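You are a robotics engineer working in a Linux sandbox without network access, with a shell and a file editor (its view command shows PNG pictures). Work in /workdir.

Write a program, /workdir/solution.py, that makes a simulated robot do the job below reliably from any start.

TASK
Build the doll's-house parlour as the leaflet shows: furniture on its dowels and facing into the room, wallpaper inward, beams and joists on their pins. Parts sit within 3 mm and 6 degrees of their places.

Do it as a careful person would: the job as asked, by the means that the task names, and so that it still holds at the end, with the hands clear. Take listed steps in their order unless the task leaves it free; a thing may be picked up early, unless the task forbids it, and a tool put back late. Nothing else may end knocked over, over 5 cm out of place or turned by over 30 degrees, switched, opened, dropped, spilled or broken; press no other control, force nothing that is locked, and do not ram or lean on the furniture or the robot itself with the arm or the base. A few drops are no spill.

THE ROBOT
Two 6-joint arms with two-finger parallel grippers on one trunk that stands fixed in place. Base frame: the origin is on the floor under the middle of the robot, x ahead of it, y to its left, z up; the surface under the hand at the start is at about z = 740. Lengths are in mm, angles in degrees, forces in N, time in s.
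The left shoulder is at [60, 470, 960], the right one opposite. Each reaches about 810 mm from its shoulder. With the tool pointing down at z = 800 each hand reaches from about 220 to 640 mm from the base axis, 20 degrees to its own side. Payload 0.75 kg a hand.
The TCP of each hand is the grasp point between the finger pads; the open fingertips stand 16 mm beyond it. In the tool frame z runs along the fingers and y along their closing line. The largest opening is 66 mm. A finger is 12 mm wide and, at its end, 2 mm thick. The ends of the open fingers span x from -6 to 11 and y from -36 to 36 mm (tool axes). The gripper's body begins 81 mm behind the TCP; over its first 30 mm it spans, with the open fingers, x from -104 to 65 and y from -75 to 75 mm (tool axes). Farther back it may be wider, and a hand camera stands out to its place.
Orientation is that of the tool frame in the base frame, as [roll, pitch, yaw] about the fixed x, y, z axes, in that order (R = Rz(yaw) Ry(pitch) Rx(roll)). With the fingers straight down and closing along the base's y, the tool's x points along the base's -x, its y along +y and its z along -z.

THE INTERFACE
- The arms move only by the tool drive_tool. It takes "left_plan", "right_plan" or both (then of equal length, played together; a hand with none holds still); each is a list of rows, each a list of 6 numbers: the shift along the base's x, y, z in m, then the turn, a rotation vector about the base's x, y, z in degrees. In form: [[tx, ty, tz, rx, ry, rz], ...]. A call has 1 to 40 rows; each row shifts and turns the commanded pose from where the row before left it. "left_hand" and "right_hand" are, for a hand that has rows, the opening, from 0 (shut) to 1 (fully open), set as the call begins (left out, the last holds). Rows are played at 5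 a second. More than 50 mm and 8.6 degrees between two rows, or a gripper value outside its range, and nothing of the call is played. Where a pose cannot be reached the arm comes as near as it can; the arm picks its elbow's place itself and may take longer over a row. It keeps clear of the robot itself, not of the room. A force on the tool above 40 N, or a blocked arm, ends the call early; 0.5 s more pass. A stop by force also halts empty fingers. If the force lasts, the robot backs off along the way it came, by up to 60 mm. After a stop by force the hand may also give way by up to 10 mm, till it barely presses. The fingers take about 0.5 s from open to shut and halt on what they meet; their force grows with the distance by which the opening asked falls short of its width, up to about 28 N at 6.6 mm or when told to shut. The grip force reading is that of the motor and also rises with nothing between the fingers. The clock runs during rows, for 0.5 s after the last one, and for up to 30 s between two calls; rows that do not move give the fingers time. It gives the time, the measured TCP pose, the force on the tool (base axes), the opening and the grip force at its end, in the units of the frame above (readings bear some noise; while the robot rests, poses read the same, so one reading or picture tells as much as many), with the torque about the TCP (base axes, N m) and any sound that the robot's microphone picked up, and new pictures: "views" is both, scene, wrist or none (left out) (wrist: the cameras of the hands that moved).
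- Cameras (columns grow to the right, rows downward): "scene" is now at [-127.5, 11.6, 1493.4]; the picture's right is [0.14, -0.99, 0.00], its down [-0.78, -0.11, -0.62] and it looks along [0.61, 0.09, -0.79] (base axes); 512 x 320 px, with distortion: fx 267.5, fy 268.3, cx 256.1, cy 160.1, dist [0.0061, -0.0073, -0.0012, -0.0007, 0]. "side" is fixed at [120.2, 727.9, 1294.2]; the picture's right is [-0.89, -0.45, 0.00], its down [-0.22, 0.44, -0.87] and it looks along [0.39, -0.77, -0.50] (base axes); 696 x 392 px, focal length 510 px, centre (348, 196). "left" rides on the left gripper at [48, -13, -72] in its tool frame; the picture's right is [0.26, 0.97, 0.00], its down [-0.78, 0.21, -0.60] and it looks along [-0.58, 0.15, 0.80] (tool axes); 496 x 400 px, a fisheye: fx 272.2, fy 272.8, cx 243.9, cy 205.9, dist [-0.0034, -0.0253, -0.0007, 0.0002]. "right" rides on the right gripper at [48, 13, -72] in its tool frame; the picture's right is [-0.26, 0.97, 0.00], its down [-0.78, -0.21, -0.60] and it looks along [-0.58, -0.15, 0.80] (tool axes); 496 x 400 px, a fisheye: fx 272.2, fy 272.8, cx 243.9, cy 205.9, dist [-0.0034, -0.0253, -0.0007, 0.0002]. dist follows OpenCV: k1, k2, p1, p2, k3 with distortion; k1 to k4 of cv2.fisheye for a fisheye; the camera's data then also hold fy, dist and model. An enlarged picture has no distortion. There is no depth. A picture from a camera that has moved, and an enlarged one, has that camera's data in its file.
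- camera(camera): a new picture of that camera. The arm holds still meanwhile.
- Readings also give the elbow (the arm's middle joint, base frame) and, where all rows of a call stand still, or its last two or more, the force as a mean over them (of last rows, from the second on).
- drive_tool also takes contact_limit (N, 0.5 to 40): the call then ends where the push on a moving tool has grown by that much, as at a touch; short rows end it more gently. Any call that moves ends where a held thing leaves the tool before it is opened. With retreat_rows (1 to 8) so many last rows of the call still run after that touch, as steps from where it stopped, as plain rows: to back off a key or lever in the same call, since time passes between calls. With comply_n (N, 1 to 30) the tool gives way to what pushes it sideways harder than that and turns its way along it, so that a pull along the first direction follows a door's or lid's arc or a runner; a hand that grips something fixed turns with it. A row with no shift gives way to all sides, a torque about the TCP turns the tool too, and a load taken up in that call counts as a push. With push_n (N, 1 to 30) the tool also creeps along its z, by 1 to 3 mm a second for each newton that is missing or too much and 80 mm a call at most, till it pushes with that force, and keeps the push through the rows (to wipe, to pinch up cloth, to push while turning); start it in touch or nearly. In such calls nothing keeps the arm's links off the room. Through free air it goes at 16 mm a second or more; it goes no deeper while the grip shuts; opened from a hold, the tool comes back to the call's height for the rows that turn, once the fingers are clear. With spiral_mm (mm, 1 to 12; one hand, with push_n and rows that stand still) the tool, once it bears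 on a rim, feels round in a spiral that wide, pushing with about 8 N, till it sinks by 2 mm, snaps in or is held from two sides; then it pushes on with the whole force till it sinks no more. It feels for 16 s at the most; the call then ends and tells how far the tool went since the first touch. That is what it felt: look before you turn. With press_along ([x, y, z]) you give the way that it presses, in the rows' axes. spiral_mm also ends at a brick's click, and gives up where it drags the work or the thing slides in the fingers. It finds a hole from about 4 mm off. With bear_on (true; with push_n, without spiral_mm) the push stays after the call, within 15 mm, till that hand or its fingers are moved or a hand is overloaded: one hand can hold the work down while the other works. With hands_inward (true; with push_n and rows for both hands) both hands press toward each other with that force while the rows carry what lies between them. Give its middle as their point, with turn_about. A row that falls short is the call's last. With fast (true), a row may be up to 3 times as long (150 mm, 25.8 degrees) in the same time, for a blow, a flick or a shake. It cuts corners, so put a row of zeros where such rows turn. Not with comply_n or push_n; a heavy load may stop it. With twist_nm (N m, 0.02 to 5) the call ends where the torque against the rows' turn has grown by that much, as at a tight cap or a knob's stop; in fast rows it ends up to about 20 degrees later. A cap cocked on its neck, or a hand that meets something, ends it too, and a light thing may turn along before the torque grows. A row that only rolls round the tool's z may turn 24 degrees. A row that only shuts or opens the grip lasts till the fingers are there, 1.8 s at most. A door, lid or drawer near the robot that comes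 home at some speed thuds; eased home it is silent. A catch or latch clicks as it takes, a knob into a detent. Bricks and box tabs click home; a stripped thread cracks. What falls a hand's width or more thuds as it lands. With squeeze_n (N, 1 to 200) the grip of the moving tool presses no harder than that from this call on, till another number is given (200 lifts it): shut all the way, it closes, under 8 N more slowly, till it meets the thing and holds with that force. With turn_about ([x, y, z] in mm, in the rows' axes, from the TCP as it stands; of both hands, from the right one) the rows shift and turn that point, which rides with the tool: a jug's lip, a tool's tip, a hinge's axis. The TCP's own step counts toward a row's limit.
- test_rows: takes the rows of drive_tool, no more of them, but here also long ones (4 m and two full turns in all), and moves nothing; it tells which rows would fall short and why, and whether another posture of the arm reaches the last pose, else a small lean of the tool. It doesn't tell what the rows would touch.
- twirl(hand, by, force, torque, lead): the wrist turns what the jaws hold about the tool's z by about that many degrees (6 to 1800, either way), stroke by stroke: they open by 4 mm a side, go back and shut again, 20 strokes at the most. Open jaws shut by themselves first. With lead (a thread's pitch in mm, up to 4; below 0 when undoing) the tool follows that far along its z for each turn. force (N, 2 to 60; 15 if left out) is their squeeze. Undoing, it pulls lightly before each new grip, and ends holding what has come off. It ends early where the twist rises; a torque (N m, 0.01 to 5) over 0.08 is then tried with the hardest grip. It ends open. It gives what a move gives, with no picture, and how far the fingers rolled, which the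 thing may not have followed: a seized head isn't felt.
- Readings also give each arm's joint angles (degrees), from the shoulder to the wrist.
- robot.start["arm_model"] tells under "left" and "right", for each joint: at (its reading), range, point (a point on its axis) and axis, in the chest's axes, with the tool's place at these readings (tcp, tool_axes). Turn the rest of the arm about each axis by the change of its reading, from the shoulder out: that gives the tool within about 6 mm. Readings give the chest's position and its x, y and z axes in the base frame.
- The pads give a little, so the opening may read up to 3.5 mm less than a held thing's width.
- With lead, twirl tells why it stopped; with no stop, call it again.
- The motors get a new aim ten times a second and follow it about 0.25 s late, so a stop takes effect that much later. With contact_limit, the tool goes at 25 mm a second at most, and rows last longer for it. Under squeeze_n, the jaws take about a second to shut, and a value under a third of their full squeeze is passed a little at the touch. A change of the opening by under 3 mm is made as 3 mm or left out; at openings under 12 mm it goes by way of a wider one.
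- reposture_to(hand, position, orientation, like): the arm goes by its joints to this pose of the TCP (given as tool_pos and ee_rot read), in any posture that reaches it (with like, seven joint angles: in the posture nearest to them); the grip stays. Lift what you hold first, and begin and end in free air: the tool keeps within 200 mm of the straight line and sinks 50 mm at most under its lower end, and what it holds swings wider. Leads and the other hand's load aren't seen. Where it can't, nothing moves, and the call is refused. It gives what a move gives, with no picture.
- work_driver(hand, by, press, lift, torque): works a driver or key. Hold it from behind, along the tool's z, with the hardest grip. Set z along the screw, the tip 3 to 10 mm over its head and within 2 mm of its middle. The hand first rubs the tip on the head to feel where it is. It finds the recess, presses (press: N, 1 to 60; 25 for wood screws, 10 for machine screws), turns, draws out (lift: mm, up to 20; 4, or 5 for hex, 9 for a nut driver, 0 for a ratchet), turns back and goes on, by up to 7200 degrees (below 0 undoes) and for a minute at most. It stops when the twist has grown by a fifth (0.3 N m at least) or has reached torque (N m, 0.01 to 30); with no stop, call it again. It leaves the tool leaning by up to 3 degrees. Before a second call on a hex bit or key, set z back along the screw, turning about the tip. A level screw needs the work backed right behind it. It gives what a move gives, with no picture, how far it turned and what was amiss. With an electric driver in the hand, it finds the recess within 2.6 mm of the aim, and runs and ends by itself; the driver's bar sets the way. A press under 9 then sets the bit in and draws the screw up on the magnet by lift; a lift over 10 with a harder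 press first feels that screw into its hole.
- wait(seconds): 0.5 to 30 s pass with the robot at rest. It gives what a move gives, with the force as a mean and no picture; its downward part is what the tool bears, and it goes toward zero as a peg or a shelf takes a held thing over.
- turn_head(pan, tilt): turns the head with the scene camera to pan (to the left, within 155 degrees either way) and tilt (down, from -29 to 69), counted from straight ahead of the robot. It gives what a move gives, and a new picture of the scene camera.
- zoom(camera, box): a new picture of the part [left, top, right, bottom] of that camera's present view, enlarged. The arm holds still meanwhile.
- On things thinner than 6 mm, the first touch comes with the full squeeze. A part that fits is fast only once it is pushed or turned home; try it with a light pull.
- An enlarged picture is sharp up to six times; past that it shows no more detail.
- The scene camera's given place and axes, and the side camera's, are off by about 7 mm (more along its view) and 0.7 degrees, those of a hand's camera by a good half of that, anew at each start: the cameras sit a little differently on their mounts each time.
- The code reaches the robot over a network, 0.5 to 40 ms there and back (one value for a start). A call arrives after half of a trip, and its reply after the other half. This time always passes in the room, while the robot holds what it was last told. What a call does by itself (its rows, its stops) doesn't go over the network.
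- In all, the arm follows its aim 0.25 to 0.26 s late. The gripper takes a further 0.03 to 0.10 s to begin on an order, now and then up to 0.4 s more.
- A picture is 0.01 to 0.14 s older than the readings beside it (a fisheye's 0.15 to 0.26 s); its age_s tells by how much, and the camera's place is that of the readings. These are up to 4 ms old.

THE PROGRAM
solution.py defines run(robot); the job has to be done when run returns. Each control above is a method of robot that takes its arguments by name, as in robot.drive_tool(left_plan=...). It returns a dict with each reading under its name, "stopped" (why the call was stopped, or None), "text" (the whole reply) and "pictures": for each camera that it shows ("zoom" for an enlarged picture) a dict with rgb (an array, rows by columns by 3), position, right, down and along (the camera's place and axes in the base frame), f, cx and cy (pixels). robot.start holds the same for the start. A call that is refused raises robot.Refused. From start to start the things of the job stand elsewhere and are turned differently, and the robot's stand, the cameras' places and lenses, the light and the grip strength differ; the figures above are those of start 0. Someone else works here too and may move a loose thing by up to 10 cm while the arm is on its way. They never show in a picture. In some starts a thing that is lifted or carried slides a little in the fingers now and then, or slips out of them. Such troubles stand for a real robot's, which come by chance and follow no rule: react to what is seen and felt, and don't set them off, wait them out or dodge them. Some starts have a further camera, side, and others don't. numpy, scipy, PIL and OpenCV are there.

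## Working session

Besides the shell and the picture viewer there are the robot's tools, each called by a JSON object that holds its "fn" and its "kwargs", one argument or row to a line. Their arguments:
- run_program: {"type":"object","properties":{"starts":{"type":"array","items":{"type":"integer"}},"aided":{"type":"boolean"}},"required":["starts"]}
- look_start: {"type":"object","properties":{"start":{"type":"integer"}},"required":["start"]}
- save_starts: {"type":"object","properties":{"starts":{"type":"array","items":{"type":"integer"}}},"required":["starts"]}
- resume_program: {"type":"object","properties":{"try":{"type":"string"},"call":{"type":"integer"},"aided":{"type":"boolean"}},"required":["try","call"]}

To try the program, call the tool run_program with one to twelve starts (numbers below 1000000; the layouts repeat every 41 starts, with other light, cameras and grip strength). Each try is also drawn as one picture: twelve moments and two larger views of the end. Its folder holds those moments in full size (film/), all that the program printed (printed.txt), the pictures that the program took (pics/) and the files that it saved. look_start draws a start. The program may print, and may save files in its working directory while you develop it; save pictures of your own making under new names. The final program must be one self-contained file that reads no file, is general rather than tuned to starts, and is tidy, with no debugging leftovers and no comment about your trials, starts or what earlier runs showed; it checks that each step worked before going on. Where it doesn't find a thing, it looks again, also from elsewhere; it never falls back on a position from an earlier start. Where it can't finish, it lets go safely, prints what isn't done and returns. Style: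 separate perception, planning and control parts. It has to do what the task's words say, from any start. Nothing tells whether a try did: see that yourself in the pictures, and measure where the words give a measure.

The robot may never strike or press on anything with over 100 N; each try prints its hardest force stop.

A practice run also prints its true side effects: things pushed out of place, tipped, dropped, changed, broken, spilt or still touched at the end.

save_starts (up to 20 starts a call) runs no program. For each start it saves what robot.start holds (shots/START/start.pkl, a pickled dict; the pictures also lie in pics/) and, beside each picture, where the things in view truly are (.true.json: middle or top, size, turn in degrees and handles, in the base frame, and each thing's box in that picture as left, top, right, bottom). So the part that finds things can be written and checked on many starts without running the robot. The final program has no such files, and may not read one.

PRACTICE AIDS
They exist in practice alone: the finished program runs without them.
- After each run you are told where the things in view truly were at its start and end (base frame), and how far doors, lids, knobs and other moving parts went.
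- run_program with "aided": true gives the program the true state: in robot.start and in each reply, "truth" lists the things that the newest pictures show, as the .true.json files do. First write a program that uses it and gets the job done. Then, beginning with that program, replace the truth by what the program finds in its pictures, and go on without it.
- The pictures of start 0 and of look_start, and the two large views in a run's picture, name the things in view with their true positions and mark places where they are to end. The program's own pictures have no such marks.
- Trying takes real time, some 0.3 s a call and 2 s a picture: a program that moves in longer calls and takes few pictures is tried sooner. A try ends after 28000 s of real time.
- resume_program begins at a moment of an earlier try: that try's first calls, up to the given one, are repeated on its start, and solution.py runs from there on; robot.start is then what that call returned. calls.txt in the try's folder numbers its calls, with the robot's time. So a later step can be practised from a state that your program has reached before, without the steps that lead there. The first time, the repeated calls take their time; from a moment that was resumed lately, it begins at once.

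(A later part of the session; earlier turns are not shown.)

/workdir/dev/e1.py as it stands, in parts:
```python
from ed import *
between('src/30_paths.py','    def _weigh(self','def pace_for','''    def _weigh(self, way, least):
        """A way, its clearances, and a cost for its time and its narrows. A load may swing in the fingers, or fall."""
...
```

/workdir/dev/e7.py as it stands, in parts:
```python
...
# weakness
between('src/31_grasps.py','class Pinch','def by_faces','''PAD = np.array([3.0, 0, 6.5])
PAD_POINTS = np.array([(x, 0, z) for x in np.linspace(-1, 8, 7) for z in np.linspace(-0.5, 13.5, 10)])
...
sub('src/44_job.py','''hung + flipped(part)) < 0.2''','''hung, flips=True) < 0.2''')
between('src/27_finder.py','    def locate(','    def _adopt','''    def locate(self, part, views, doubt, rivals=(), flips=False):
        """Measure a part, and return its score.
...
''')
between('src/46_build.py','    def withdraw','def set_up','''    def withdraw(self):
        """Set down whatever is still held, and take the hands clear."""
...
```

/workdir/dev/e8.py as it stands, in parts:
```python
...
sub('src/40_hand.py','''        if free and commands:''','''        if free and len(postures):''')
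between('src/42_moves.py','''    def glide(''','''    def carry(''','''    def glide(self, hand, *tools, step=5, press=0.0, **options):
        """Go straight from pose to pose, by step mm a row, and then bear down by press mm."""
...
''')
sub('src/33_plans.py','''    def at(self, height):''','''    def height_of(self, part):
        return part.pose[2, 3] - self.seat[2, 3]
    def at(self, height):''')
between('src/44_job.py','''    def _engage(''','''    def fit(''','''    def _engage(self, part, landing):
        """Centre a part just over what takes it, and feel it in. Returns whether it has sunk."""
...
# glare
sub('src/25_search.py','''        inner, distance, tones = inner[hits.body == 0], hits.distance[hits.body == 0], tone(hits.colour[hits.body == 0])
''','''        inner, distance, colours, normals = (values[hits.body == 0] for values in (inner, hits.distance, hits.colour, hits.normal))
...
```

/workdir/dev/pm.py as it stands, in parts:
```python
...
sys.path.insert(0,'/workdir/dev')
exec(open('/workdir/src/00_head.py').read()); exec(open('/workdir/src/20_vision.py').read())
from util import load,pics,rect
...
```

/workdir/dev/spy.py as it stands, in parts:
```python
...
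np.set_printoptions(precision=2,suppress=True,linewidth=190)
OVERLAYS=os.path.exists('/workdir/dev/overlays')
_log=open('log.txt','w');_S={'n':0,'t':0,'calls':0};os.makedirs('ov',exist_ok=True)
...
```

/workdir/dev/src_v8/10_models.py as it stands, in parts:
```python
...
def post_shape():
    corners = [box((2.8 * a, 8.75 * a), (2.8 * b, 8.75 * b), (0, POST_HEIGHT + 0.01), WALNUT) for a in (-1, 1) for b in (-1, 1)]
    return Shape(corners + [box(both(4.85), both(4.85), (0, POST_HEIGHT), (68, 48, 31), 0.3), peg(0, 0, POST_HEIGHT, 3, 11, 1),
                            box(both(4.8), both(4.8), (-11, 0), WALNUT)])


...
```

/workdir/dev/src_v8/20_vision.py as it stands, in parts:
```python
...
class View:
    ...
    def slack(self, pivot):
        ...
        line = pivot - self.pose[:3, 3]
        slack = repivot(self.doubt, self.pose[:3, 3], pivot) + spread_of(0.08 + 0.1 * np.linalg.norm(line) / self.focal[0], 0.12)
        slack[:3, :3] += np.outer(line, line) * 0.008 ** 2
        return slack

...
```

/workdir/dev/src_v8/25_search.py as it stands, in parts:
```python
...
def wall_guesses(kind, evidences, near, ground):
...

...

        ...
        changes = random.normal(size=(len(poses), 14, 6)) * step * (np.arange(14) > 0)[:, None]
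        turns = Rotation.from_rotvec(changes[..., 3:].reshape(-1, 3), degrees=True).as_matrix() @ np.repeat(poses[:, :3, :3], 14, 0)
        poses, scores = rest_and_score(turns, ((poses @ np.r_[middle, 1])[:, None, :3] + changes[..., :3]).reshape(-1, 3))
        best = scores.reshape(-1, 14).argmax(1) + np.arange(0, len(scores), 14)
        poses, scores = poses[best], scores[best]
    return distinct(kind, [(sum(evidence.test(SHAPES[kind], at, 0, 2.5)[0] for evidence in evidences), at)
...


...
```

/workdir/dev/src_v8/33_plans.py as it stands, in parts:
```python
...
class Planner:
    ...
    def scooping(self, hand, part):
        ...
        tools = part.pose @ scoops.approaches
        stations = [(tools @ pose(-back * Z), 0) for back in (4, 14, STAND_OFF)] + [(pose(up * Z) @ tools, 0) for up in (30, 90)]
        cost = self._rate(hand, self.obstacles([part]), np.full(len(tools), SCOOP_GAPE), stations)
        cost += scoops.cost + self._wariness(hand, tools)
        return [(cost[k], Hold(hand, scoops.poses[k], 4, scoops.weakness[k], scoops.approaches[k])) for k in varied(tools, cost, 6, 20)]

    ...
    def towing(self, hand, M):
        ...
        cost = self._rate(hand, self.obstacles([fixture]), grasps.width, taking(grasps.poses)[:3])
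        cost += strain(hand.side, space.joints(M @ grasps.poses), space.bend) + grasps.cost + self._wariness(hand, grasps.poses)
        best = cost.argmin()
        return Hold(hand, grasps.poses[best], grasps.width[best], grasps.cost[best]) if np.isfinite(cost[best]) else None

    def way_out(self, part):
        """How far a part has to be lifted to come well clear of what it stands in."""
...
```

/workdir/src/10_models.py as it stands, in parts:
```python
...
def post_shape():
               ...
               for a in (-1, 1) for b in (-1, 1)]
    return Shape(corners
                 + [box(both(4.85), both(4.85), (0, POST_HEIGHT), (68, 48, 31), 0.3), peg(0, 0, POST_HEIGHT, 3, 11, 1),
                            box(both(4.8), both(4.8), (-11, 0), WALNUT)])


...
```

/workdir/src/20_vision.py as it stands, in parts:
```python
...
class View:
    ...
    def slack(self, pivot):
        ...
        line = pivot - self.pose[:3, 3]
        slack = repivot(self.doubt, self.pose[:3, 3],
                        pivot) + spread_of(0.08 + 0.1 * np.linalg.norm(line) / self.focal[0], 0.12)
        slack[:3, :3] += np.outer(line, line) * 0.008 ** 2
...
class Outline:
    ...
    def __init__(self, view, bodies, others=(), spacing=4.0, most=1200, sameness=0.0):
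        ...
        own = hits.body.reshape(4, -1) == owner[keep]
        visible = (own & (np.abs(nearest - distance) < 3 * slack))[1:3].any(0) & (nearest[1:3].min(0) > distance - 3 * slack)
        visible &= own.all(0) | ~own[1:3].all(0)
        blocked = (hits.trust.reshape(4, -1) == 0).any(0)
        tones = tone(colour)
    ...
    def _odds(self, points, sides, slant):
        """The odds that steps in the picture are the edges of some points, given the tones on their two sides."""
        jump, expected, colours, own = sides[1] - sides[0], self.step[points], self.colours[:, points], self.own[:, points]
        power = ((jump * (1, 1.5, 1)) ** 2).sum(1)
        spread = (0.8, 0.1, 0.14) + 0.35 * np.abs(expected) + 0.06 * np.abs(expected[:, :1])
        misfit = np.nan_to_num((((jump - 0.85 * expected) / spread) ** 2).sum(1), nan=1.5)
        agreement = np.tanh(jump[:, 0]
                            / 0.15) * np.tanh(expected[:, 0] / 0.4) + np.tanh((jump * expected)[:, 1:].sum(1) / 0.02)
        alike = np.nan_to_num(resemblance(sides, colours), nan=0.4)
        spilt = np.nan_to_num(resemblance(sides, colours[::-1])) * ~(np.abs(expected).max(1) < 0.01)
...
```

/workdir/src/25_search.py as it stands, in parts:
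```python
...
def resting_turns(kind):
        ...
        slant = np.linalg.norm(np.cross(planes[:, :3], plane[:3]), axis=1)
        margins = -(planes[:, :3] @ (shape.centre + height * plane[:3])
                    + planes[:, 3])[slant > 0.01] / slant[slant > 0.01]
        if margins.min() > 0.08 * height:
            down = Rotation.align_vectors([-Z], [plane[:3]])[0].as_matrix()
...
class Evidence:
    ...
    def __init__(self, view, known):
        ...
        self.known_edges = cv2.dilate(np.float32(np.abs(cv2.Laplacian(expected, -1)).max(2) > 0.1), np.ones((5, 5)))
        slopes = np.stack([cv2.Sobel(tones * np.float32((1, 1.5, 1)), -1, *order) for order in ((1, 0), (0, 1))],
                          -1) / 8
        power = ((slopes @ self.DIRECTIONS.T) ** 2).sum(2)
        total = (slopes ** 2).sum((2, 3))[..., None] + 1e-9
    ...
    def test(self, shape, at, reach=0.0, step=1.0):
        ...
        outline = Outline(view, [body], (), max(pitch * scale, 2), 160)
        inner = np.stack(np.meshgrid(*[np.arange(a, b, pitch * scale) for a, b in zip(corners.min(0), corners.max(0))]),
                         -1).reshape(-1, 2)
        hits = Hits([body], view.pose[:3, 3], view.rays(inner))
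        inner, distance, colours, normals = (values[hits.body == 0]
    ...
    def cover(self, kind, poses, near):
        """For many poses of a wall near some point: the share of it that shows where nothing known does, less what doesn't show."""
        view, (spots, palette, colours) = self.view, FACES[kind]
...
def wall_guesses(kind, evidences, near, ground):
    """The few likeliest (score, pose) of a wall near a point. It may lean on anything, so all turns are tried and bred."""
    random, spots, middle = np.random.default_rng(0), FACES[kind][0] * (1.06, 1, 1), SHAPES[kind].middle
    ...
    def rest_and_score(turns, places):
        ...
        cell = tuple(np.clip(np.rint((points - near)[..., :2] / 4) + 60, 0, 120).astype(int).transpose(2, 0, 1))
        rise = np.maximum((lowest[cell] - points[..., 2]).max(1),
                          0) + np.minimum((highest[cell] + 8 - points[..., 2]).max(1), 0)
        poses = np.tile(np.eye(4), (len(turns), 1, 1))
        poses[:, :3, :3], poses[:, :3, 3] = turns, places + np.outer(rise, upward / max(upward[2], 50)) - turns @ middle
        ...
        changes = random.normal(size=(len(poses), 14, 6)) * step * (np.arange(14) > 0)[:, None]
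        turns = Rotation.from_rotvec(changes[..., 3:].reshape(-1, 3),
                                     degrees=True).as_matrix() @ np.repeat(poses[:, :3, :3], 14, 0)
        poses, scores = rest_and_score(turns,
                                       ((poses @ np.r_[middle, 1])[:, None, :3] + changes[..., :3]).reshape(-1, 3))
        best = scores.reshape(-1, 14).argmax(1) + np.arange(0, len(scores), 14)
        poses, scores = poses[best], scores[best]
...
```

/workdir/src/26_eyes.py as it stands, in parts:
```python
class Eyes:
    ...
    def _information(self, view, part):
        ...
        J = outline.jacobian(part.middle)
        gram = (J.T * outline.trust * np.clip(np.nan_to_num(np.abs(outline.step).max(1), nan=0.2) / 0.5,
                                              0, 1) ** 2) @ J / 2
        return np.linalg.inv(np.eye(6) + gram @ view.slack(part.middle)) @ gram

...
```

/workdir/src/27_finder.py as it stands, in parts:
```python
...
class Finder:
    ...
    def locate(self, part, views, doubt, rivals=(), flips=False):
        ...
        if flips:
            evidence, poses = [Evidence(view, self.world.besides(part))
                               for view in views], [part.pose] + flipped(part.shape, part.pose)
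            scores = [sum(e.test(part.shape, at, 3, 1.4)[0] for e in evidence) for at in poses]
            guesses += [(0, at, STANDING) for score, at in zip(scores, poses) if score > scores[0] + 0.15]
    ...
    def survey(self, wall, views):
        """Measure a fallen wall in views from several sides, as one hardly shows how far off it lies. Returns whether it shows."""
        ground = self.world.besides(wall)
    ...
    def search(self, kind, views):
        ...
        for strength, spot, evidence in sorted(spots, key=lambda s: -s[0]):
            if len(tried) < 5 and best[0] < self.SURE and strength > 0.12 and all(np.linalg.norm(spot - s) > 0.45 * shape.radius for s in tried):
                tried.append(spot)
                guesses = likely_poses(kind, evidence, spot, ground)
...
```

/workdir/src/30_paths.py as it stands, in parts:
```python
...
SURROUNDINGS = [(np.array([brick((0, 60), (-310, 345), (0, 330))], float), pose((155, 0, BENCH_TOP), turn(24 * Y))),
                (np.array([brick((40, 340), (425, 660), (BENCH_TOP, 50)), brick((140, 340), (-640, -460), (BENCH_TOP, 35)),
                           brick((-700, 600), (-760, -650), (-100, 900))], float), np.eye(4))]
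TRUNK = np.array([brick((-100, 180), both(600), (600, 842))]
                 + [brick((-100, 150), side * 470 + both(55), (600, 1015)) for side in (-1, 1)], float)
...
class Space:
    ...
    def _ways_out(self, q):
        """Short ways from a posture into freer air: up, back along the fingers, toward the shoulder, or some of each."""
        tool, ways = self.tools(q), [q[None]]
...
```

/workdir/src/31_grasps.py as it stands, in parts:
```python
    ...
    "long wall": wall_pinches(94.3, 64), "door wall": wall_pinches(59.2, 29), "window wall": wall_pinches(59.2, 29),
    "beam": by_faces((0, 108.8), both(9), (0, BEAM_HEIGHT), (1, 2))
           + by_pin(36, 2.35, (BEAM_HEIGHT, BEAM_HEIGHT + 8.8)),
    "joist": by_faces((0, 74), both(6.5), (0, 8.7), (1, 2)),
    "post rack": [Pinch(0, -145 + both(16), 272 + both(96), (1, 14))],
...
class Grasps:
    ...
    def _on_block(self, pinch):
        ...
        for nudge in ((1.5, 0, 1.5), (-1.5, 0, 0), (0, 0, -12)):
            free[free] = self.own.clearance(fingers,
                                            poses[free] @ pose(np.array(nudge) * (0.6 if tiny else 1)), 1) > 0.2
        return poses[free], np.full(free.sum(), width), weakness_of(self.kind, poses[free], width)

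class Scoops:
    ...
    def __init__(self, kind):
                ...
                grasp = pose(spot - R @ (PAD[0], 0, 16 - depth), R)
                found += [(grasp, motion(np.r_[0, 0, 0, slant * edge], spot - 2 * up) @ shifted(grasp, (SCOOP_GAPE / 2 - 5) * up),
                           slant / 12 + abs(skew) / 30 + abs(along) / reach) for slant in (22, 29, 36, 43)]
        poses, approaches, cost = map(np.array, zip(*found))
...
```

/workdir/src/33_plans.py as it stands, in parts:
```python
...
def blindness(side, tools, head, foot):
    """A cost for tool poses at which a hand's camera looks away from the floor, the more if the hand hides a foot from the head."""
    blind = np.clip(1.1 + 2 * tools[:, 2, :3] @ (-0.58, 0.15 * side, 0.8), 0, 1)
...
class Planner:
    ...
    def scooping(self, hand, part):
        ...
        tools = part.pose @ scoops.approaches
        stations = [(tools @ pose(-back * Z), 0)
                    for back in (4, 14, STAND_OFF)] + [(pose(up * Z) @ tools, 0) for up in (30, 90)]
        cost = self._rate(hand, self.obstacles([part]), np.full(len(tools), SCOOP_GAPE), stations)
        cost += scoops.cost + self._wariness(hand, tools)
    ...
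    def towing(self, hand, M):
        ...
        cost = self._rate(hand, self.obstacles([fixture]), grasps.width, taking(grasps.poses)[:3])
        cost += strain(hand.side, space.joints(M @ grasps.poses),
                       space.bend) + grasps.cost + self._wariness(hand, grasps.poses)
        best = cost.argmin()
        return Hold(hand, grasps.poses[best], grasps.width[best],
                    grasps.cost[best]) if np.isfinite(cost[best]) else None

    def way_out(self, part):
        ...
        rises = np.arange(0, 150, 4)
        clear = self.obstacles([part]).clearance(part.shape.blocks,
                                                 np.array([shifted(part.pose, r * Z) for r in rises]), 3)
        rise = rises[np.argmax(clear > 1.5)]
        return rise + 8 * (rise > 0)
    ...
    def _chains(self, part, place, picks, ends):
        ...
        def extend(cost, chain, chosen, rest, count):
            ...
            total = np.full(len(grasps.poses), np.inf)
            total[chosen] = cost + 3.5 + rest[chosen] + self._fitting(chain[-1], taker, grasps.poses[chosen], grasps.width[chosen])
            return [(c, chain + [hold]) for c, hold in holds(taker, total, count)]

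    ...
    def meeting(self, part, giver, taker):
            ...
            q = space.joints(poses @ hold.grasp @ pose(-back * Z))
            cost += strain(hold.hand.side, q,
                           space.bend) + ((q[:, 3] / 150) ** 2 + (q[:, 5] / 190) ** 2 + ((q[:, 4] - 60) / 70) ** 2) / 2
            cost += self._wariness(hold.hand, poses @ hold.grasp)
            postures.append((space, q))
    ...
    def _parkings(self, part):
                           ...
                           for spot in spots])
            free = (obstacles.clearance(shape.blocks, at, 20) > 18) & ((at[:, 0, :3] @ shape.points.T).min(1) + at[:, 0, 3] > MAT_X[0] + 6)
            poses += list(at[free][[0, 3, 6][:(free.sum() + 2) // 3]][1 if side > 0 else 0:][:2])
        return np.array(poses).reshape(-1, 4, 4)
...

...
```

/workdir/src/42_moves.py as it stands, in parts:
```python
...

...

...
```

```bash
cd /workdir && cat > /tmp/e.py <<'EOF'
import sys; sys.path.insert(0,'/workdir/dev')
from ed import *
def S(f,a,b): sub('src/'+f,a,b)
S('10_models.py','''    return Shape(corners
                 + [box(both(4.85), both(4.85), (0, POST_HEIGHT), (68, 48, 31), 0.3), peg(0, 0, POST_HEIGHT, 3, 11, 1),
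                            box(both(4.8), both(4.8), (-11, 0), WALNUT)])''','''    return Shape(corners + [box(both(4.85), both(4.85), (0, POST_HEIGHT), (68, 48, 31), 0.3),
                            peg(0, 0, POST_HEIGHT, 3, 11, 1), box(both(4.8), both(4.8), (-11, 0), WALNUT)])''')
S('20_vision.py','''        slack = repivot(self.doubt, self.pose[:3, 3],
                        pivot) + spread_of(0.08 + 0.1 * np.linalg.norm(line) / self.focal[0], 0.12)''','''        slack = repivot(self.doubt, self.pose[:3, 3], pivot)
        slack = slack + spread_of(0.08 + 0.1 * np.linalg.norm(line) / self.focal[0], 0.12)''')
S('20_vision.py','''        visible = (own & (np.abs(nearest - distance) < 3 * slack))[1:3].any(0) & (nearest[1:3].min(0) > distance - 3 * slack)
''','''        visible = (own & (np.abs(nearest - distance) < 3 * slack))[1:3].any(0)
        visible &= nearest[1:3].min(0) > distance - 3 * slack
''')
S('20_vision.py','''        jump, expected, colours, own = sides[1] - sides[0], self.step[points], self.colours[:, points], self.own[:, points]
''','''        jump, expected = sides[1] - sides[0], self.step[points]
        colours, own = self.colours[:, points], self.own[:, points]
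''')
S('20_vision.py','''        agreement = np.tanh(jump[:, 0]
                            / 0.15) * np.tanh(expected[:, 0] / 0.4) + np.tanh((jump * expected)[:, 1:].sum(1) / 0.02)
''','''        agreement = (np.tanh(jump[:, 0] / 0.15) * np.tanh(expected[:, 0] / 0.4)
                     + np.tanh((jump * expected)[:, 1:].sum(1) / 0.02))
''')
S('25_search.py','''        margins = -(planes[:, :3] @ (shape.centre + height * plane[:3])
                    + planes[:, 3])[slant > 0.01] / slant[slant > 0.01]
''','''        depths = -(planes[:, :3] @ (shape.centre + height * plane[:3]) + planes[:, 3])
        margins = depths[slant > 0.01] / slant[slant > 0.01]
''')
S('25_search.py','''        slopes = np.stack([cv2.Sobel(tones * np.float32((1, 1.5, 1)), -1, *order) for order in ((1, 0), (0, 1))],
                          -1) / 8
''','''        weighted = tones * np.float32((1, 1.5, 1))
        slopes = np.stack([cv2.Sobel(weighted, -1, *order) for order in ((1, 0), (0, 1))], -1) / 8
''')
S('25_search.py','''        inner = np.stack(np.meshgrid(*[np.arange(a, b, pitch * scale) for a, b in zip(corners.min(0), corners.max(0))]),
                         -1).reshape(-1, 2)
''','''        ranges = [np.arange(low, high, pitch * scale) for low, high in zip(corners.min(0), corners.max(0))]
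        inner = np.stack(np.meshgrid(*ranges), -1).reshape(-1, 2)
''')
S('25_search.py','''"""For many poses of a wall near some point: the share of it that shows where nothing known does, less what doesn't show."""''','''"""For poses of a wall near a point: the share that shows where nothing known does, less what doesn't show."""''')
S('25_search.py','''"""The few likeliest (score, pose) of a wall near a point. It may lean on anything, so all turns are tried and bred."""''','''"""The few likeliest (score, pose) of a wall near a point. It may lean on anything, so all turns are tried."""''')
S('25_search.py','''        rise = np.maximum((lowest[cell] - points[..., 2]).max(1),
                          0) + np.minimum((highest[cell] + 8 - points[..., 2]).max(1), 0)
''','''        rise = (np.maximum((lowest[cell] - points[..., 2]).max(1), 0)
                + np.minimum((highest[cell] + 8 - points[..., 2]).max(1), 0))
''')
S('25_search.py','''        turns = Rotation.from_rotvec(changes[..., 3:].reshape(-1, 3),
                                     degrees=True).as_matrix() @ np.repeat(poses[:, :3, :3], 14, 0)
        poses, scores = rest_and_score(turns,
                                       ((poses @ np.r_[middle, 1])[:, None, :3] + changes[..., :3]).reshape(-1, 3))
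''','''        turns = Rotation.from_rotvec(changes[..., 3:].reshape(-1, 3), degrees=True).as_matrix()
        places = ((poses @ np.r_[middle, 1])[:, None, :3] + changes[..., :3]).reshape(-1, 3)
        poses, scores = rest_and_score(turns @ np.repeat(poses[:, :3, :3], 14, 0), places)
''')
S('26_eyes.py','''        gram = (J.T * outline.trust * np.clip(np.nan_to_num(np.abs(outline.step).max(1), nan=0.2) / 0.5,
                                              0, 1) ** 2) @ J / 2
''','''        contrast = np.clip(np.nan_to_num(np.abs(outline.step).max(1), nan=0.2) / 0.5, 0, 1)
        gram = (J.T * outline.trust * contrast ** 2) @ J / 2
''')
S('27_finder.py','''            evidence, poses = [Evidence(view, self.world.besides(part))
                               for view in views], [part.pose] + flipped(part.shape, part.pose)
''','''            evidence = [Evidence(view, self.world.besides(part)) for view in views]
            poses = [part.pose] + flipped(part.shape, part.pose)
''')
S('27_finder.py','''"""Measure a fallen wall in views from several sides, as one hardly shows how far off it lies. Returns whether it shows."""''','''"""Measure a fallen wall in views from several sides, and tell whether it shows in them."""''')
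S('27_finder.py','''            if len(tried) < 5 and best[0] < self.SURE and strength > 0.12 and all(np.linalg.norm(spot - s) > 0.45 * shape.radius for s in tried):
''','''            fresh = all(np.linalg.norm(spot - other) > 0.45 * shape.radius for other in tried)
            if fresh and len(tried) < 5 and best[0] < self.SURE and strength > 0.12:
''')
S('30_paths.py','''                (np.array([brick((40, 340), (425, 660), (BENCH_TOP, 50)), brick((140, 340), (-640, -460), (BENCH_TOP, 35)),
''','''                (np.array([brick((40, 340), (425, 660), (BENCH_TOP, 50)),
                           brick((140, 340), (-640, -460), (BENCH_TOP, 35)),
''')
S('30_paths.py','''"""Short ways from a posture into freer air: up, back along the fingers, toward the shoulder, or some of each."""''','''"""Short ways from a posture into freer air: up, back along the fingers and toward the shoulder."""''')
S('31_grasps.py','''    "beam": by_faces((0, 108.8), both(9), (0, BEAM_HEIGHT), (1, 2))
           + by_pin(36, 2.35, (BEAM_HEIGHT, BEAM_HEIGHT + 8.8)),
''','''    "beam": (by_faces((0, 108.8), both(9), (0, BEAM_HEIGHT), (1, 2))
             + by_pin(36, 2.35, (BEAM_HEIGHT, BEAM_HEIGHT + 8.8))),
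''')
S('31_grasps.py','''            free[free] = self.own.clearance(fingers,
                                            poses[free] @ pose(np.array(nudge) * (0.6 if tiny else 1)), 1) > 0.2
''','''            nudged = poses[free] @ pose(np.array(nudge) * (0.6 if tiny else 1))
            free[free] = self.own.clearance(fingers, nudged, 1) > 0.2
''')
S('31_grasps.py','''                found += [(grasp, motion(np.r_[0, 0, 0, slant * edge], spot - 2 * up) @ shifted(grasp, (SCOOP_GAPE / 2 - 5) * up),
''','''                raised = shifted(grasp, (SCOOP_GAPE / 2 - 5) * up)
                found += [(grasp, motion(np.r_[0, 0, 0, slant * edge], spot - 2 * up) @ raised,
''')
S('33_plans.py','''"""A cost for tool poses at which a hand's camera looks away from the floor, the more if the hand hides a foot from the head."""''','''"""A cost for poses at which a hand's camera misses the floor, the more if the hand hides a foot from the head."""''')
S('33_plans.py','''        stations = [(tools @ pose(-back * Z), 0)
                    for back in (4, 14, STAND_OFF)] + [(pose(up * Z) @ tools, 0) for up in (30, 90)]
''','''        stations = [(tools @ pose(-back * Z), 0) for back in (4, 14, STAND_OFF)]
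        stations += [(pose(up * Z) @ tools, 0) for up in (30, 90)]
''')
S('33_plans.py','''        cost += strain(hand.side, space.joints(M @ grasps.poses),
                       space.bend) + grasps.cost + self._wariness(hand, grasps.poses)
        best = cost.argmin()
        return Hold(hand, grasps.poses[best], grasps.width[best],
                    grasps.cost[best]) if np.isfinite(cost[best]) else None
''','''        cost += strain(hand.side, space.joints(M @ grasps.poses), space.bend)
        cost += grasps.cost + self._wariness(hand, grasps.poses)
        k = cost.argmin()
        return Hold(hand, grasps.poses[k], grasps.width[k], grasps.cost[k]) if np.isfinite(cost[k]) else None
''')
S('33_plans.py','''        clear = self.obstacles([part]).clearance(part.shape.blocks,
                                                 np.array([shifted(part.pose, r * Z) for r in rises]), 3)
''','''        lifted = np.array([shifted(part.pose, rise * Z) for rise in rises])
        clear = self.obstacles([part]).clearance(part.shape.blocks, lifted, 3)
''')
S('33_plans.py','''            total[chosen] = cost + 3.5 + rest[chosen] + self._fitting(chain[-1], taker, grasps.poses[chosen], grasps.width[chosen])
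''','''            fitting = self._fitting(chain[-1], taker, grasps.poses[chosen], grasps.width[chosen])
            total[chosen] = cost + 3.5 + rest[chosen] + fitting
''')
S('33_plans.py','''            cost += strain(hold.hand.side, q,
                           space.bend) + ((q[:, 3] / 150) ** 2 + (q[:, 5] / 190) ** 2 + ((q[:, 4] - 60) / 70) ** 2) / 2
''','''            twisting = ((q[:, 3] / 150) ** 2 + (q[:, 5] / 190) ** 2 + ((q[:, 4] - 60) / 70) ** 2) / 2
            cost += strain(hold.hand.side, q, space.bend) + twisting
''')
S('33_plans.py','''            free = (obstacles.clearance(shape.blocks, at, 20) > 18) & ((at[:, 0, :3] @ shape.points.T).min(1) + at[:, 0, 3] > MAT_X[0] + 6)
''','''            on_mat = (at[:, 0, :3] @ shape.points.T).min(1) + at[:, 0, 3] > MAT_X[0] + 6
            free = on_mat & (obstacles.clearance(shape.blocks, at, 20) > 18)
''')
S('33_plans.py','''        space, turns = self.space(part.holder), [turn(yaw * Z) @ part.pose[:3, :3] for yaw in range(0, 360, 30)]
        poses = np.array([pose((x, y, 0) - (R @ part.shape.middle) * (1, 1, 0) - (part.shape.points @ R[2]).min() * Z, R)
''','''        space, shape = self.space(part.holder), part.shape
        turns = [turn(yaw * Z) @ part.pose[:3, :3] for yaw in range(0, 360, 30)]
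        poses = np.array([pose((x, y, 0) - (R @ shape.middle) * (1, 1, 0) - (shape.points @ R[2]).min() * Z, R)
''')
S('33_plans.py','''        cost = strain(space.side, q,
                      space.bend) + np.linalg.norm(q - part.holder.q, axis=1) / 50 + crowding(space.clearance(q), 10)
''','''        cost = (strain(space.side, q, space.bend) + np.linalg.norm(q - part.holder.q, axis=1) / 50
                + crowding(space.clearance(q), 10))
''')
S('33_plans.py','''                total = legs(hand, tools, widths, cost, lambda at: leaving(at, 0, HOVER + 3)) + onward[:, None] + 5 + 4 * (poses[:, 2, 2, None] < 0.9)
''','''                total = (legs(hand, tools, widths, cost, lambda at: leaving(at, 0, HOVER + 3))
                         + onward[:, None] + 5 + 4 * (poses[:, 2, 2, None] < 0.9))
''')
S('42_moves.py','''        rows = np.r_[0, np.cumsum(np.maximum(space.strides(way) / pace_for(clear[1:]), np.abs(np.diff(way, axis=0)).max(1) / 9))]
        marks = np.linspace(0, rows[-1], int(rows[-1]) + 2)[1:]
        return space.tools(np.array([np.interp(marks, rows, joint) for joint in way.T]).T), np.interp(marks, rows, clear)
''','''        lengths = np.maximum(space.strides(way) / pace_for(clear[1:]), np.abs(np.diff(way, axis=0)).max(1) / 9)
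        rows = np.r_[0, np.cumsum(lengths)]
        marks = np.linspace(0, rows[-1], int(rows[-1]) + 2)[1:]
        postures = np.array([np.interp(marks, rows, joint) for joint in way.T]).T
        return space.tools(postures), np.interp(marks, rows, clear)
''')
S('42_moves.py','''"""Take a hand to a pose. The other hand makes way if it has to; if that is no help, plans shun the pose it was for.

        Before''','''"""Take a hand to a pose.

        The other hand makes way if it has to; if that is no help, later plans shun the pose that the move was for.
        Before''')
S('44_job.py','''        reply = mover.travel(hand, part.pose @ grasp @ pose(-STAND_OFF * Z), hold.gape, look=True,
                             purpose=part.pose @ grasp,
''','''        reply = mover.travel(hand, planned @ grasp @ pose(-STAND_OFF * Z), hold.gape, True, purpose=planned @ grasp,
'''.replace("hold.gape, True, purpose=planned @ grasp,","hold.gape, look=True,\n                             purpose=planned @ grasp,"))
S('44_job.py','''            self.finder.locate(part, [self.eyes.from_hand(hand, mover.glide(hand, part.pose @ grasp @ pose(-back * Z), look=True))], doubt * share)
''','''            reply = mover.glide(hand, part.pose @ grasp @ pose(-back * Z), look=True)
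            self.finder.locate(part, [self.eyes.from_hand(hand, reply)], doubt * share)
''')
S('44_job.py','''            vantages = [] if world.load(hand) else self.planner.vantages(hand, part.middle, [world.tool(world.other(hand))])
''','''            taken = [world.tool(world.other(hand))]
            vantages = [] if world.load(hand) else self.planner.vantages(hand, part.middle, taken)
''')
S('46_build.py','''                onward = self.planner.plan(parts[part is parts[0]],
                                           twins[0]) if len(parts) == 2 == len(twins) + 1 else plan
''','''                paired = len(parts) == 2 == len(twins) + 1
                onward = self.planner.plan(parts[part is parts[0]], twins[0]) if paired else plan
''')
EOF
python3 /tmp/e.py && ./build.sh && python3 dev/chk.py; awk 'length>120 {print NR": "$0}' solution.py; cat src/44_job.py
```

```text
undefined set()
unused ['_', '_reply']


# ======================================================================================
# Control: handling one part
# ======================================================================================

class Handler:
    """Picks a part up, passes it from hand to hand and sets it, checking each stage by sight."""

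    # How a part may have slid in the fingers, as (angle, drop): the likely ways, and the others.
    SLIDES = ([(0, 0), (-13, 2), (13, 2), (0, 7), (-13, 7), (13, 7)],
              [(0, 16), (0, 26), *itertools.product((-28, 28, -44, 44, -62, 62), (0, 12))])

    def __init__(self, world, planner, eyes, finder, mover):
        self.world, self.planner, self.eyes, self.finder, self.mover = world, planner, eyes, finder, mover

    def _lose(self, part):
        self.world.forget(part)
        return Trouble(f"the {part.name} is not where it was")

    def _head_view(self, part):
        return self.eyes.from_head(part.corners)

    def _in_fingers(self, part, at, slide):
        """Covariance of a held part's pose, given how far it may have slid along the pads."""
        tool = self.world.tool(part.holder)
        axes = np.kron(np.eye(2), tool[:3, :3])
        local = spread_of((slide, 0.65, slide), (1.3, 1.5 * slide, 1.3))
        return repivot(axes @ local @ axes.T, apply(tool, PAD), apply(at, part.shape.middle))

    def _rolled(self, part):
        """The poses of a part that was held by two edges, and has rolled so that the pads bear on its faces."""
        closing, pads = part.hold.grasp[:3, 1], apply(part.hold.grasp, PAD)
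        skew = np.degrees(np.arctan2(closing[1], closing[0])) % 90
        if not 8 < skew < 82 or abs(closing[2]) > 0.5 or part.hold.hand.opening > part.hold.width - 3:
            return []
        return [part.pose @ motion(np.r_[0, 0, 0, angle * Z], pads) for angle in (skew, skew - 90)]

    def watch(self, part, reply=None, helped=False, extra=()):
        """Measure how a part lies in the fingers, maybe with the help of the other hand's camera. Returns the views."""
        hand = part.holder
        if not part.hold.gripping:
            raise Trouble(f"the {part.name} has slipped from the fingers")
        views = [self.eyes.from_hand(hand, reply), self._head_view(part), *extra]
        if helped:
            views.append(self.eyes.from_hand(self.world.other(hand)))
        tool, thoughts = self.world.tool(hand), [part.pose] + self._rolled(part)
        closing, pads = tool[:3, 1], apply(tool, PAD)
        for slides in self.SLIDES:
            rivals = [motion(np.r_[drop * (closing[2] * closing - Z), angle * closing], pads) @ thought
                      for angle, drop in slides for thought in thoughts]
            sighting = self.finder.locate(part, views, self._in_fingers(part, part.pose, 0.9),
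                                          [(at, self._in_fingers(part, at, 3.5)) for at in rivals],
                                          slides is self.SLIDES[-1])
            if sighting.clear:
                break
        if sighting.absent:
            raise Trouble(f"the {part.name} does not show in the {hand.name} hand")
        if hand.opening < part.hold.width - 4.5:
            part.hold.width = hand.opening + 1
        return views

    def _check_approach(self, part, view):
        """Make sure that a part and its neighbours are still where they were, before the fingers go among them."""
        near = [p for p in self.world.loose() if np.linalg.norm(p.middle - part.middle) < 130 + p.shape.radius]
        gone = self.finder.gone(near, [view, self.eyes.from_head(np.vstack([p.corners for p in near]))])
        for moved_part in gone:
            self.world.forget(moved_part)
        if gone:
            raise Trouble(f"the {gone[0].name} has been moved")

    def _close_on(self, part, hold):
        """Bring the open fingers round a part, by sight, and shut them."""
        hand, mover, grasp, planned = hold.hand, self.mover, hold.approach, part.pose
        reply = mover.travel(hand, planned @ grasp @ pose(-STAND_OFF * Z), hold.gape, look=True,
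                             purpose=planned @ grasp,
                             check=None if part.holder else lambda view: self._check_approach(part, view))
        views = [self.eyes.from_hand(hand, reply)]
        if part.holder:
            doubt = spread_of(2.5, 2.5)
            self.watch(part, extra=views)
        else:
            doubt = STANDING
            if self.finder.locate(part, views + [self._head_view(part)], doubt, flips=True).absent:
                raise self._lose(part)
        if np.linalg.norm(gap(planned @ grasp, part.pose @ grasp) * (1, 1, 1, 0.7, 0.7, 0.7)) > 11:
            raise Trouble(f"the {part.name} lies otherwise than was thought")
        for back, share in ((14, 0.3), *[(0, 0.15)] * 4):
            reply = mover.glide(hand, part.pose @ grasp @ pose(-back * Z), look=True)
            self.finder.locate(part, [self.eyes.from_hand(hand, reply)], doubt * share)
            reached = inverse(part.pose) @ self.world.tool(hand)
            off = apply(inverse(grasp) @ reached, PAD) - PAD
            gripped = reached @ pose(-off[1] * Y) @ inverse(grasp) @ hold.grasp
            loss = weakness_of(part.name, gripped[None], hold.width)[0] - hold.weakness
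            if (np.abs(off) < (1.8, 1.3, 1.8)).all() and loss < 2:
                break
        if abs(off[1]) < 5 and loss < 3 and mover.shut(hold):
            return
        self.planner.failures[hand].append(part.pose @ grasp)
        mover.open_to(hand, hold.gape)
        mover.glide(hand, self.world.tool(hand) @ pose(-STAND_OFF * Z))
        raise Trouble(f"the fingers missed the {part.name}")

    def _take(self, part, hold):
        """Shut the fingers on a part, and reckon that the pads square and centre it."""
        self._close_on(part, hold)
        grip = inverse(self.world.tool(hold.hand)) @ part.pose @ hold.approach @ inverse(hold.grasp)
        square = motion(np.r_[0, 0, 0, np.degrees(np.cross(grip[:3, :3] @ hold.grasp[:3, 1], Y))], PAD) @ grip
        grip = shifted(square, -apply(square, apply(hold.grasp, PAD))[1] * Y)
        part.hold = Hold(hold.hand, inverse(grip), hold.width, hold.weakness)
        self.world.refresh()

    def pick(self, part, hold):
        """Take a part and lift it clear."""
        self._take(part, hold)
        rise = max(self.planner.way_out(part), LIFT)
        low, high = (shifted(self.world.tool(hold.hand), up * Z) for up in (rise - 14, rise))
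        self.watch(part, self.mover.glide(hold.hand, low, high @ pose(-4 * Z), step=4, free=False, look=True))

    def pass_over(self, part, hold, meeting):
        giver = part.hold
        self.mover.travel(giver.hand, meeting @ giver.grasp)
        self._take(part, hold)
        self.mover.open_to(giver.hand, giver.opening - 4)
        self.mover.glide(giver.hand, self.world.tool(giver.hand) @ pose(-45 * Z), step=7)
        self.watch(part, helped=True)
        self.mover.rest(giver.hand)

    def lift_out(self, part):
        """Raise a held part clear of whatever it is in."""
        start, rise = part.pose, self.planner.way_out(part)
        for left in np.arange(0, rise, 20)[::-1]:
            self.mover.carry(part, shifted(start, (rise - left) * Z), free=False)

    def _hover(self, part, place):
        """Bring a held part over its place, and see how it lies in the fingers. Returns its Landing and the views."""
        for _ in range(3):
            landing = self.planner.landing(part, place)
            if landing is None:
                break
            hover = landing.at(place.entry + HOVER + 8)
            reply = self.mover.travel(part.holder, hover @ part.hold.grasp, look=True,
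                                      purpose=landing.seat @ part.hold.grasp)
            views = self.watch(part, reply)
            if difference(part.name, part.pose, hover) < 5:
                return landing, views
        raise Trouble(f"the {part.name} has shifted in the fingers")

    def _let_go(self, part, rest):
        """Open the fingers and draw them back. Returns what the hand then sees."""
        hand = part.holder
        self.mover.release(part.hold)
        tool, part.hold, part.pose = self.world.tool(hand), None, rest
        reply = self.mover.glide(hand, shifted(tool, Z) @ pose(-14 * Z),
                                 shifted(tool, 4 * Z) @ pose(-36 * Z), look=True)
        return self.eyes.from_hand(hand, reply)

    def put_down(self, part, place):
        landing, _ = self._hover(part, place)
        self.mover.carry(part, landing.seat, step=4, press=3)
        if self.finder.locate(part, [self._let_go(part, landing.seat), self._head_view(part)], STANDING).absent:
            raise self._lose(part)

    def set_down(self, part):
        """Lower a held part, turned as it is, onto a free spot of the mat."""
        rest = self.planner.free_spot(part)
        if rest is None:
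            raise Trouble(f"there is no room to set the {part.name} down")
        self.mover.travel(part.holder, shifted(rest, 15 * Z) @ part.hold.grasp)
        self.mover.carry(part, rest, step=4, press=2)
        self._let_go(part, rest)

    def lay_aside(self, part):
        """Put a held part in its rack, or else on the mat; but not a wall, which would fall flat there."""
        plan = self.planner.racking(part)
        if plan:
            self.bring(part, plan.place, plan)
            self.world.unseat(part)
        elif part.name in WALLS:
            raise Trouble(f"there is no way back to the rack for the {part.name}")
        else:
            self.set_down(part)

    def _post_watcher(self, part, place, landing, views):
        """Send the free hand to where its camera best shows a held part's foot over its place."""
        watcher = self.world.other(part.holder)
        tools = [landing.at(height) @ part.hold.grasp @ pose(-back * Z)
                 for height, back in ((landing.early, 0), (landing.early, 30), (place.entry, 0))]
        vantages = self.planner.vantages(watcher, apply(landing.at(place.entry + 12), (0, 0, part.shape.low[2])), tools)
        if vantages:
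            self.mover.travel(watcher, self.eyes.best_vantage(watcher, vantages, part, views), FULL_OPENING)

    def _engage(self, part, landing):
        """Centre a part just over what takes it, and feel it in. Returns whether it has sunk.

        Posts tip over with whatever rubs their tops, so a wall can only be tried straight.
        """
        mover, entry = self.mover, landing.entry

        def sunk():
            return landing.height_of(part) < entry - min(entry / 2, 4)

        hover = landing.at(entry + HOVER)
        self.watch(part, mover.carry(part, hover, look=True), helped=True)
        if difference(part.name, part.pose, hover) > 9:
            raise Trouble(f"the {part.name} has shifted in the fingers")
        mover.centre(part, landing.at(entry + HOVER - 1), 0.8)
        mover.carry(part, landing.at(entry - 2), step=3, press=5.5)
        for radii in ((0.8, 3), (3, 5.5)):
            if not sunk() and part.name not in WALLS:
                mover.circle(part, landing.at(entry - 2), radii)
        return sunk()

    def _lower(self, part, landing):
        """Lower an engaged part by stages, and wriggle it where it sticks. Returns whether it is seen to be down."""
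        mover, stalls = self.mover, 0

        def astray(limit):
            goal = landing.at(landing.height_of(part))
            return np.linalg.norm(apply(goal, part.feet) - apply(part.pose, part.feet), axis=1).max() > limit

        for stage in itertools.count():
            aim = max(landing.height_of(part) - (14 if stage else 8), landing.early)
            limit, press, last = aim + (4 if aim else 2), 0 if aim else 3 + 3 * stalls, aim == landing.early
            mover.carry(part, landing.at(aim), free=False, press=press)
            if not stage or last or landing.height_of(part) > limit:
                self.watch(part, helped=True)
            if last and landing.height_of(part) <= limit and not astray(7.5):
                mover.centre(part, landing.at(landing.height_of(part)), 1.5, free=False, press=press)
            stuck = landing.height_of(part) > limit
            stalls += stuck
            if astray(7.5) or stalls == 3:
                return False
            if stuck:
                mover.circle(part, landing.at(landing.height_of(part) - 1), (0.8, 3))
            elif last:
                return not astray(5.5)

    def fit(self, part, place):
        landing, views = self._hover(part, place)
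        self._post_watcher(part, place, landing, views)
        self.watch(part, helped=True)
        grasp = part.hold.grasp
        for _ in range(8 if part.name in WALLS else 4):
            if self._engage(part, landing) and self._lower(part, landing):
                break
            self.lift_out(part)
            if np.linalg.norm(gap(grasp, part.hold.grasp)) > 9:
                raise Trouble(f"the {part.name} has shifted in the fingers")
        else:
            self.planner.failures[part.holder].append(landing.seat @ part.hold.grasp)
            raise Trouble(f"the {part.name} does not go in")
        watcher = self.world.other(part.holder)
        views = [self._let_go(part, landing.seat), self.eyes.from_hand(watcher), self._head_view(part)]
        hung = [(shifted(landing.seat, rise * Z), SEATED) for rise in np.arange(6, landing.early + 7, 6)]
        if self.finder.locate(part, views, SEATED, hung, flips=True).absent:
            raise self._lose(part)
        if not place.takes(part):
            raise Trouble(f"the {part.name} does not sit right")

    def _views_of(self, part):
        """Views of a part that lies free: from the head, and from the best vantage of each free hand."""
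        world, views = self.world, [self._head_view(part)]
        for hand in world.hands:
            taken = [world.tool(world.other(hand))]
            vantages = [] if world.load(hand) else self.planner.vantages(hand, part.middle, taken)
            if vantages:
                with contextlib.suppress(Trouble):
                    vantage = self.eyes.best_vantage(hand, vantages, part, views)
                    views.append(self.eyes.from_hand(hand, self.mover.travel(hand, vantage, FULL_OPENING, look=True)))
                    self.mover.rest(hand)
        return views

    def inspect(self, part):
        """Take a close look at a part that stands free, and may have been knocked askew. Returns a Sighting."""
        askew = [(part.pose @ pose(Z, turn(6 * axis)), 2 * SEATED) for axis in (X, -X, Y, -Y)]
        return self.finder.locate(part, self._views_of(part), SEATED, [(part.pose, 3 * SEATED + STANDING)] + askew)

    def survey(self, wall):
        """Measure a fallen wall from all sides, and forget it unless it shows."""
        if not self.finder.survey(wall, self._views_of(wall)):
            self.world.forget(wall)

    def bring(self, part, place, plan):
        for _ in range(9):
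            if not part.holder:
                self.pick(part, plan.holds[0])
            elif len(plan.holds) > 1:
                self.pass_over(part, plan.holds[1], plan.meetings[0])
            elif plan.place is not place:
                self.put_down(part, plan.place)
            else:
                return self.fit(part, place)
            plan = self.planner.plan(part, place)
            if plan is None:
                break
        raise Trouble(f"no way to bring the {part.name} to its place")
```

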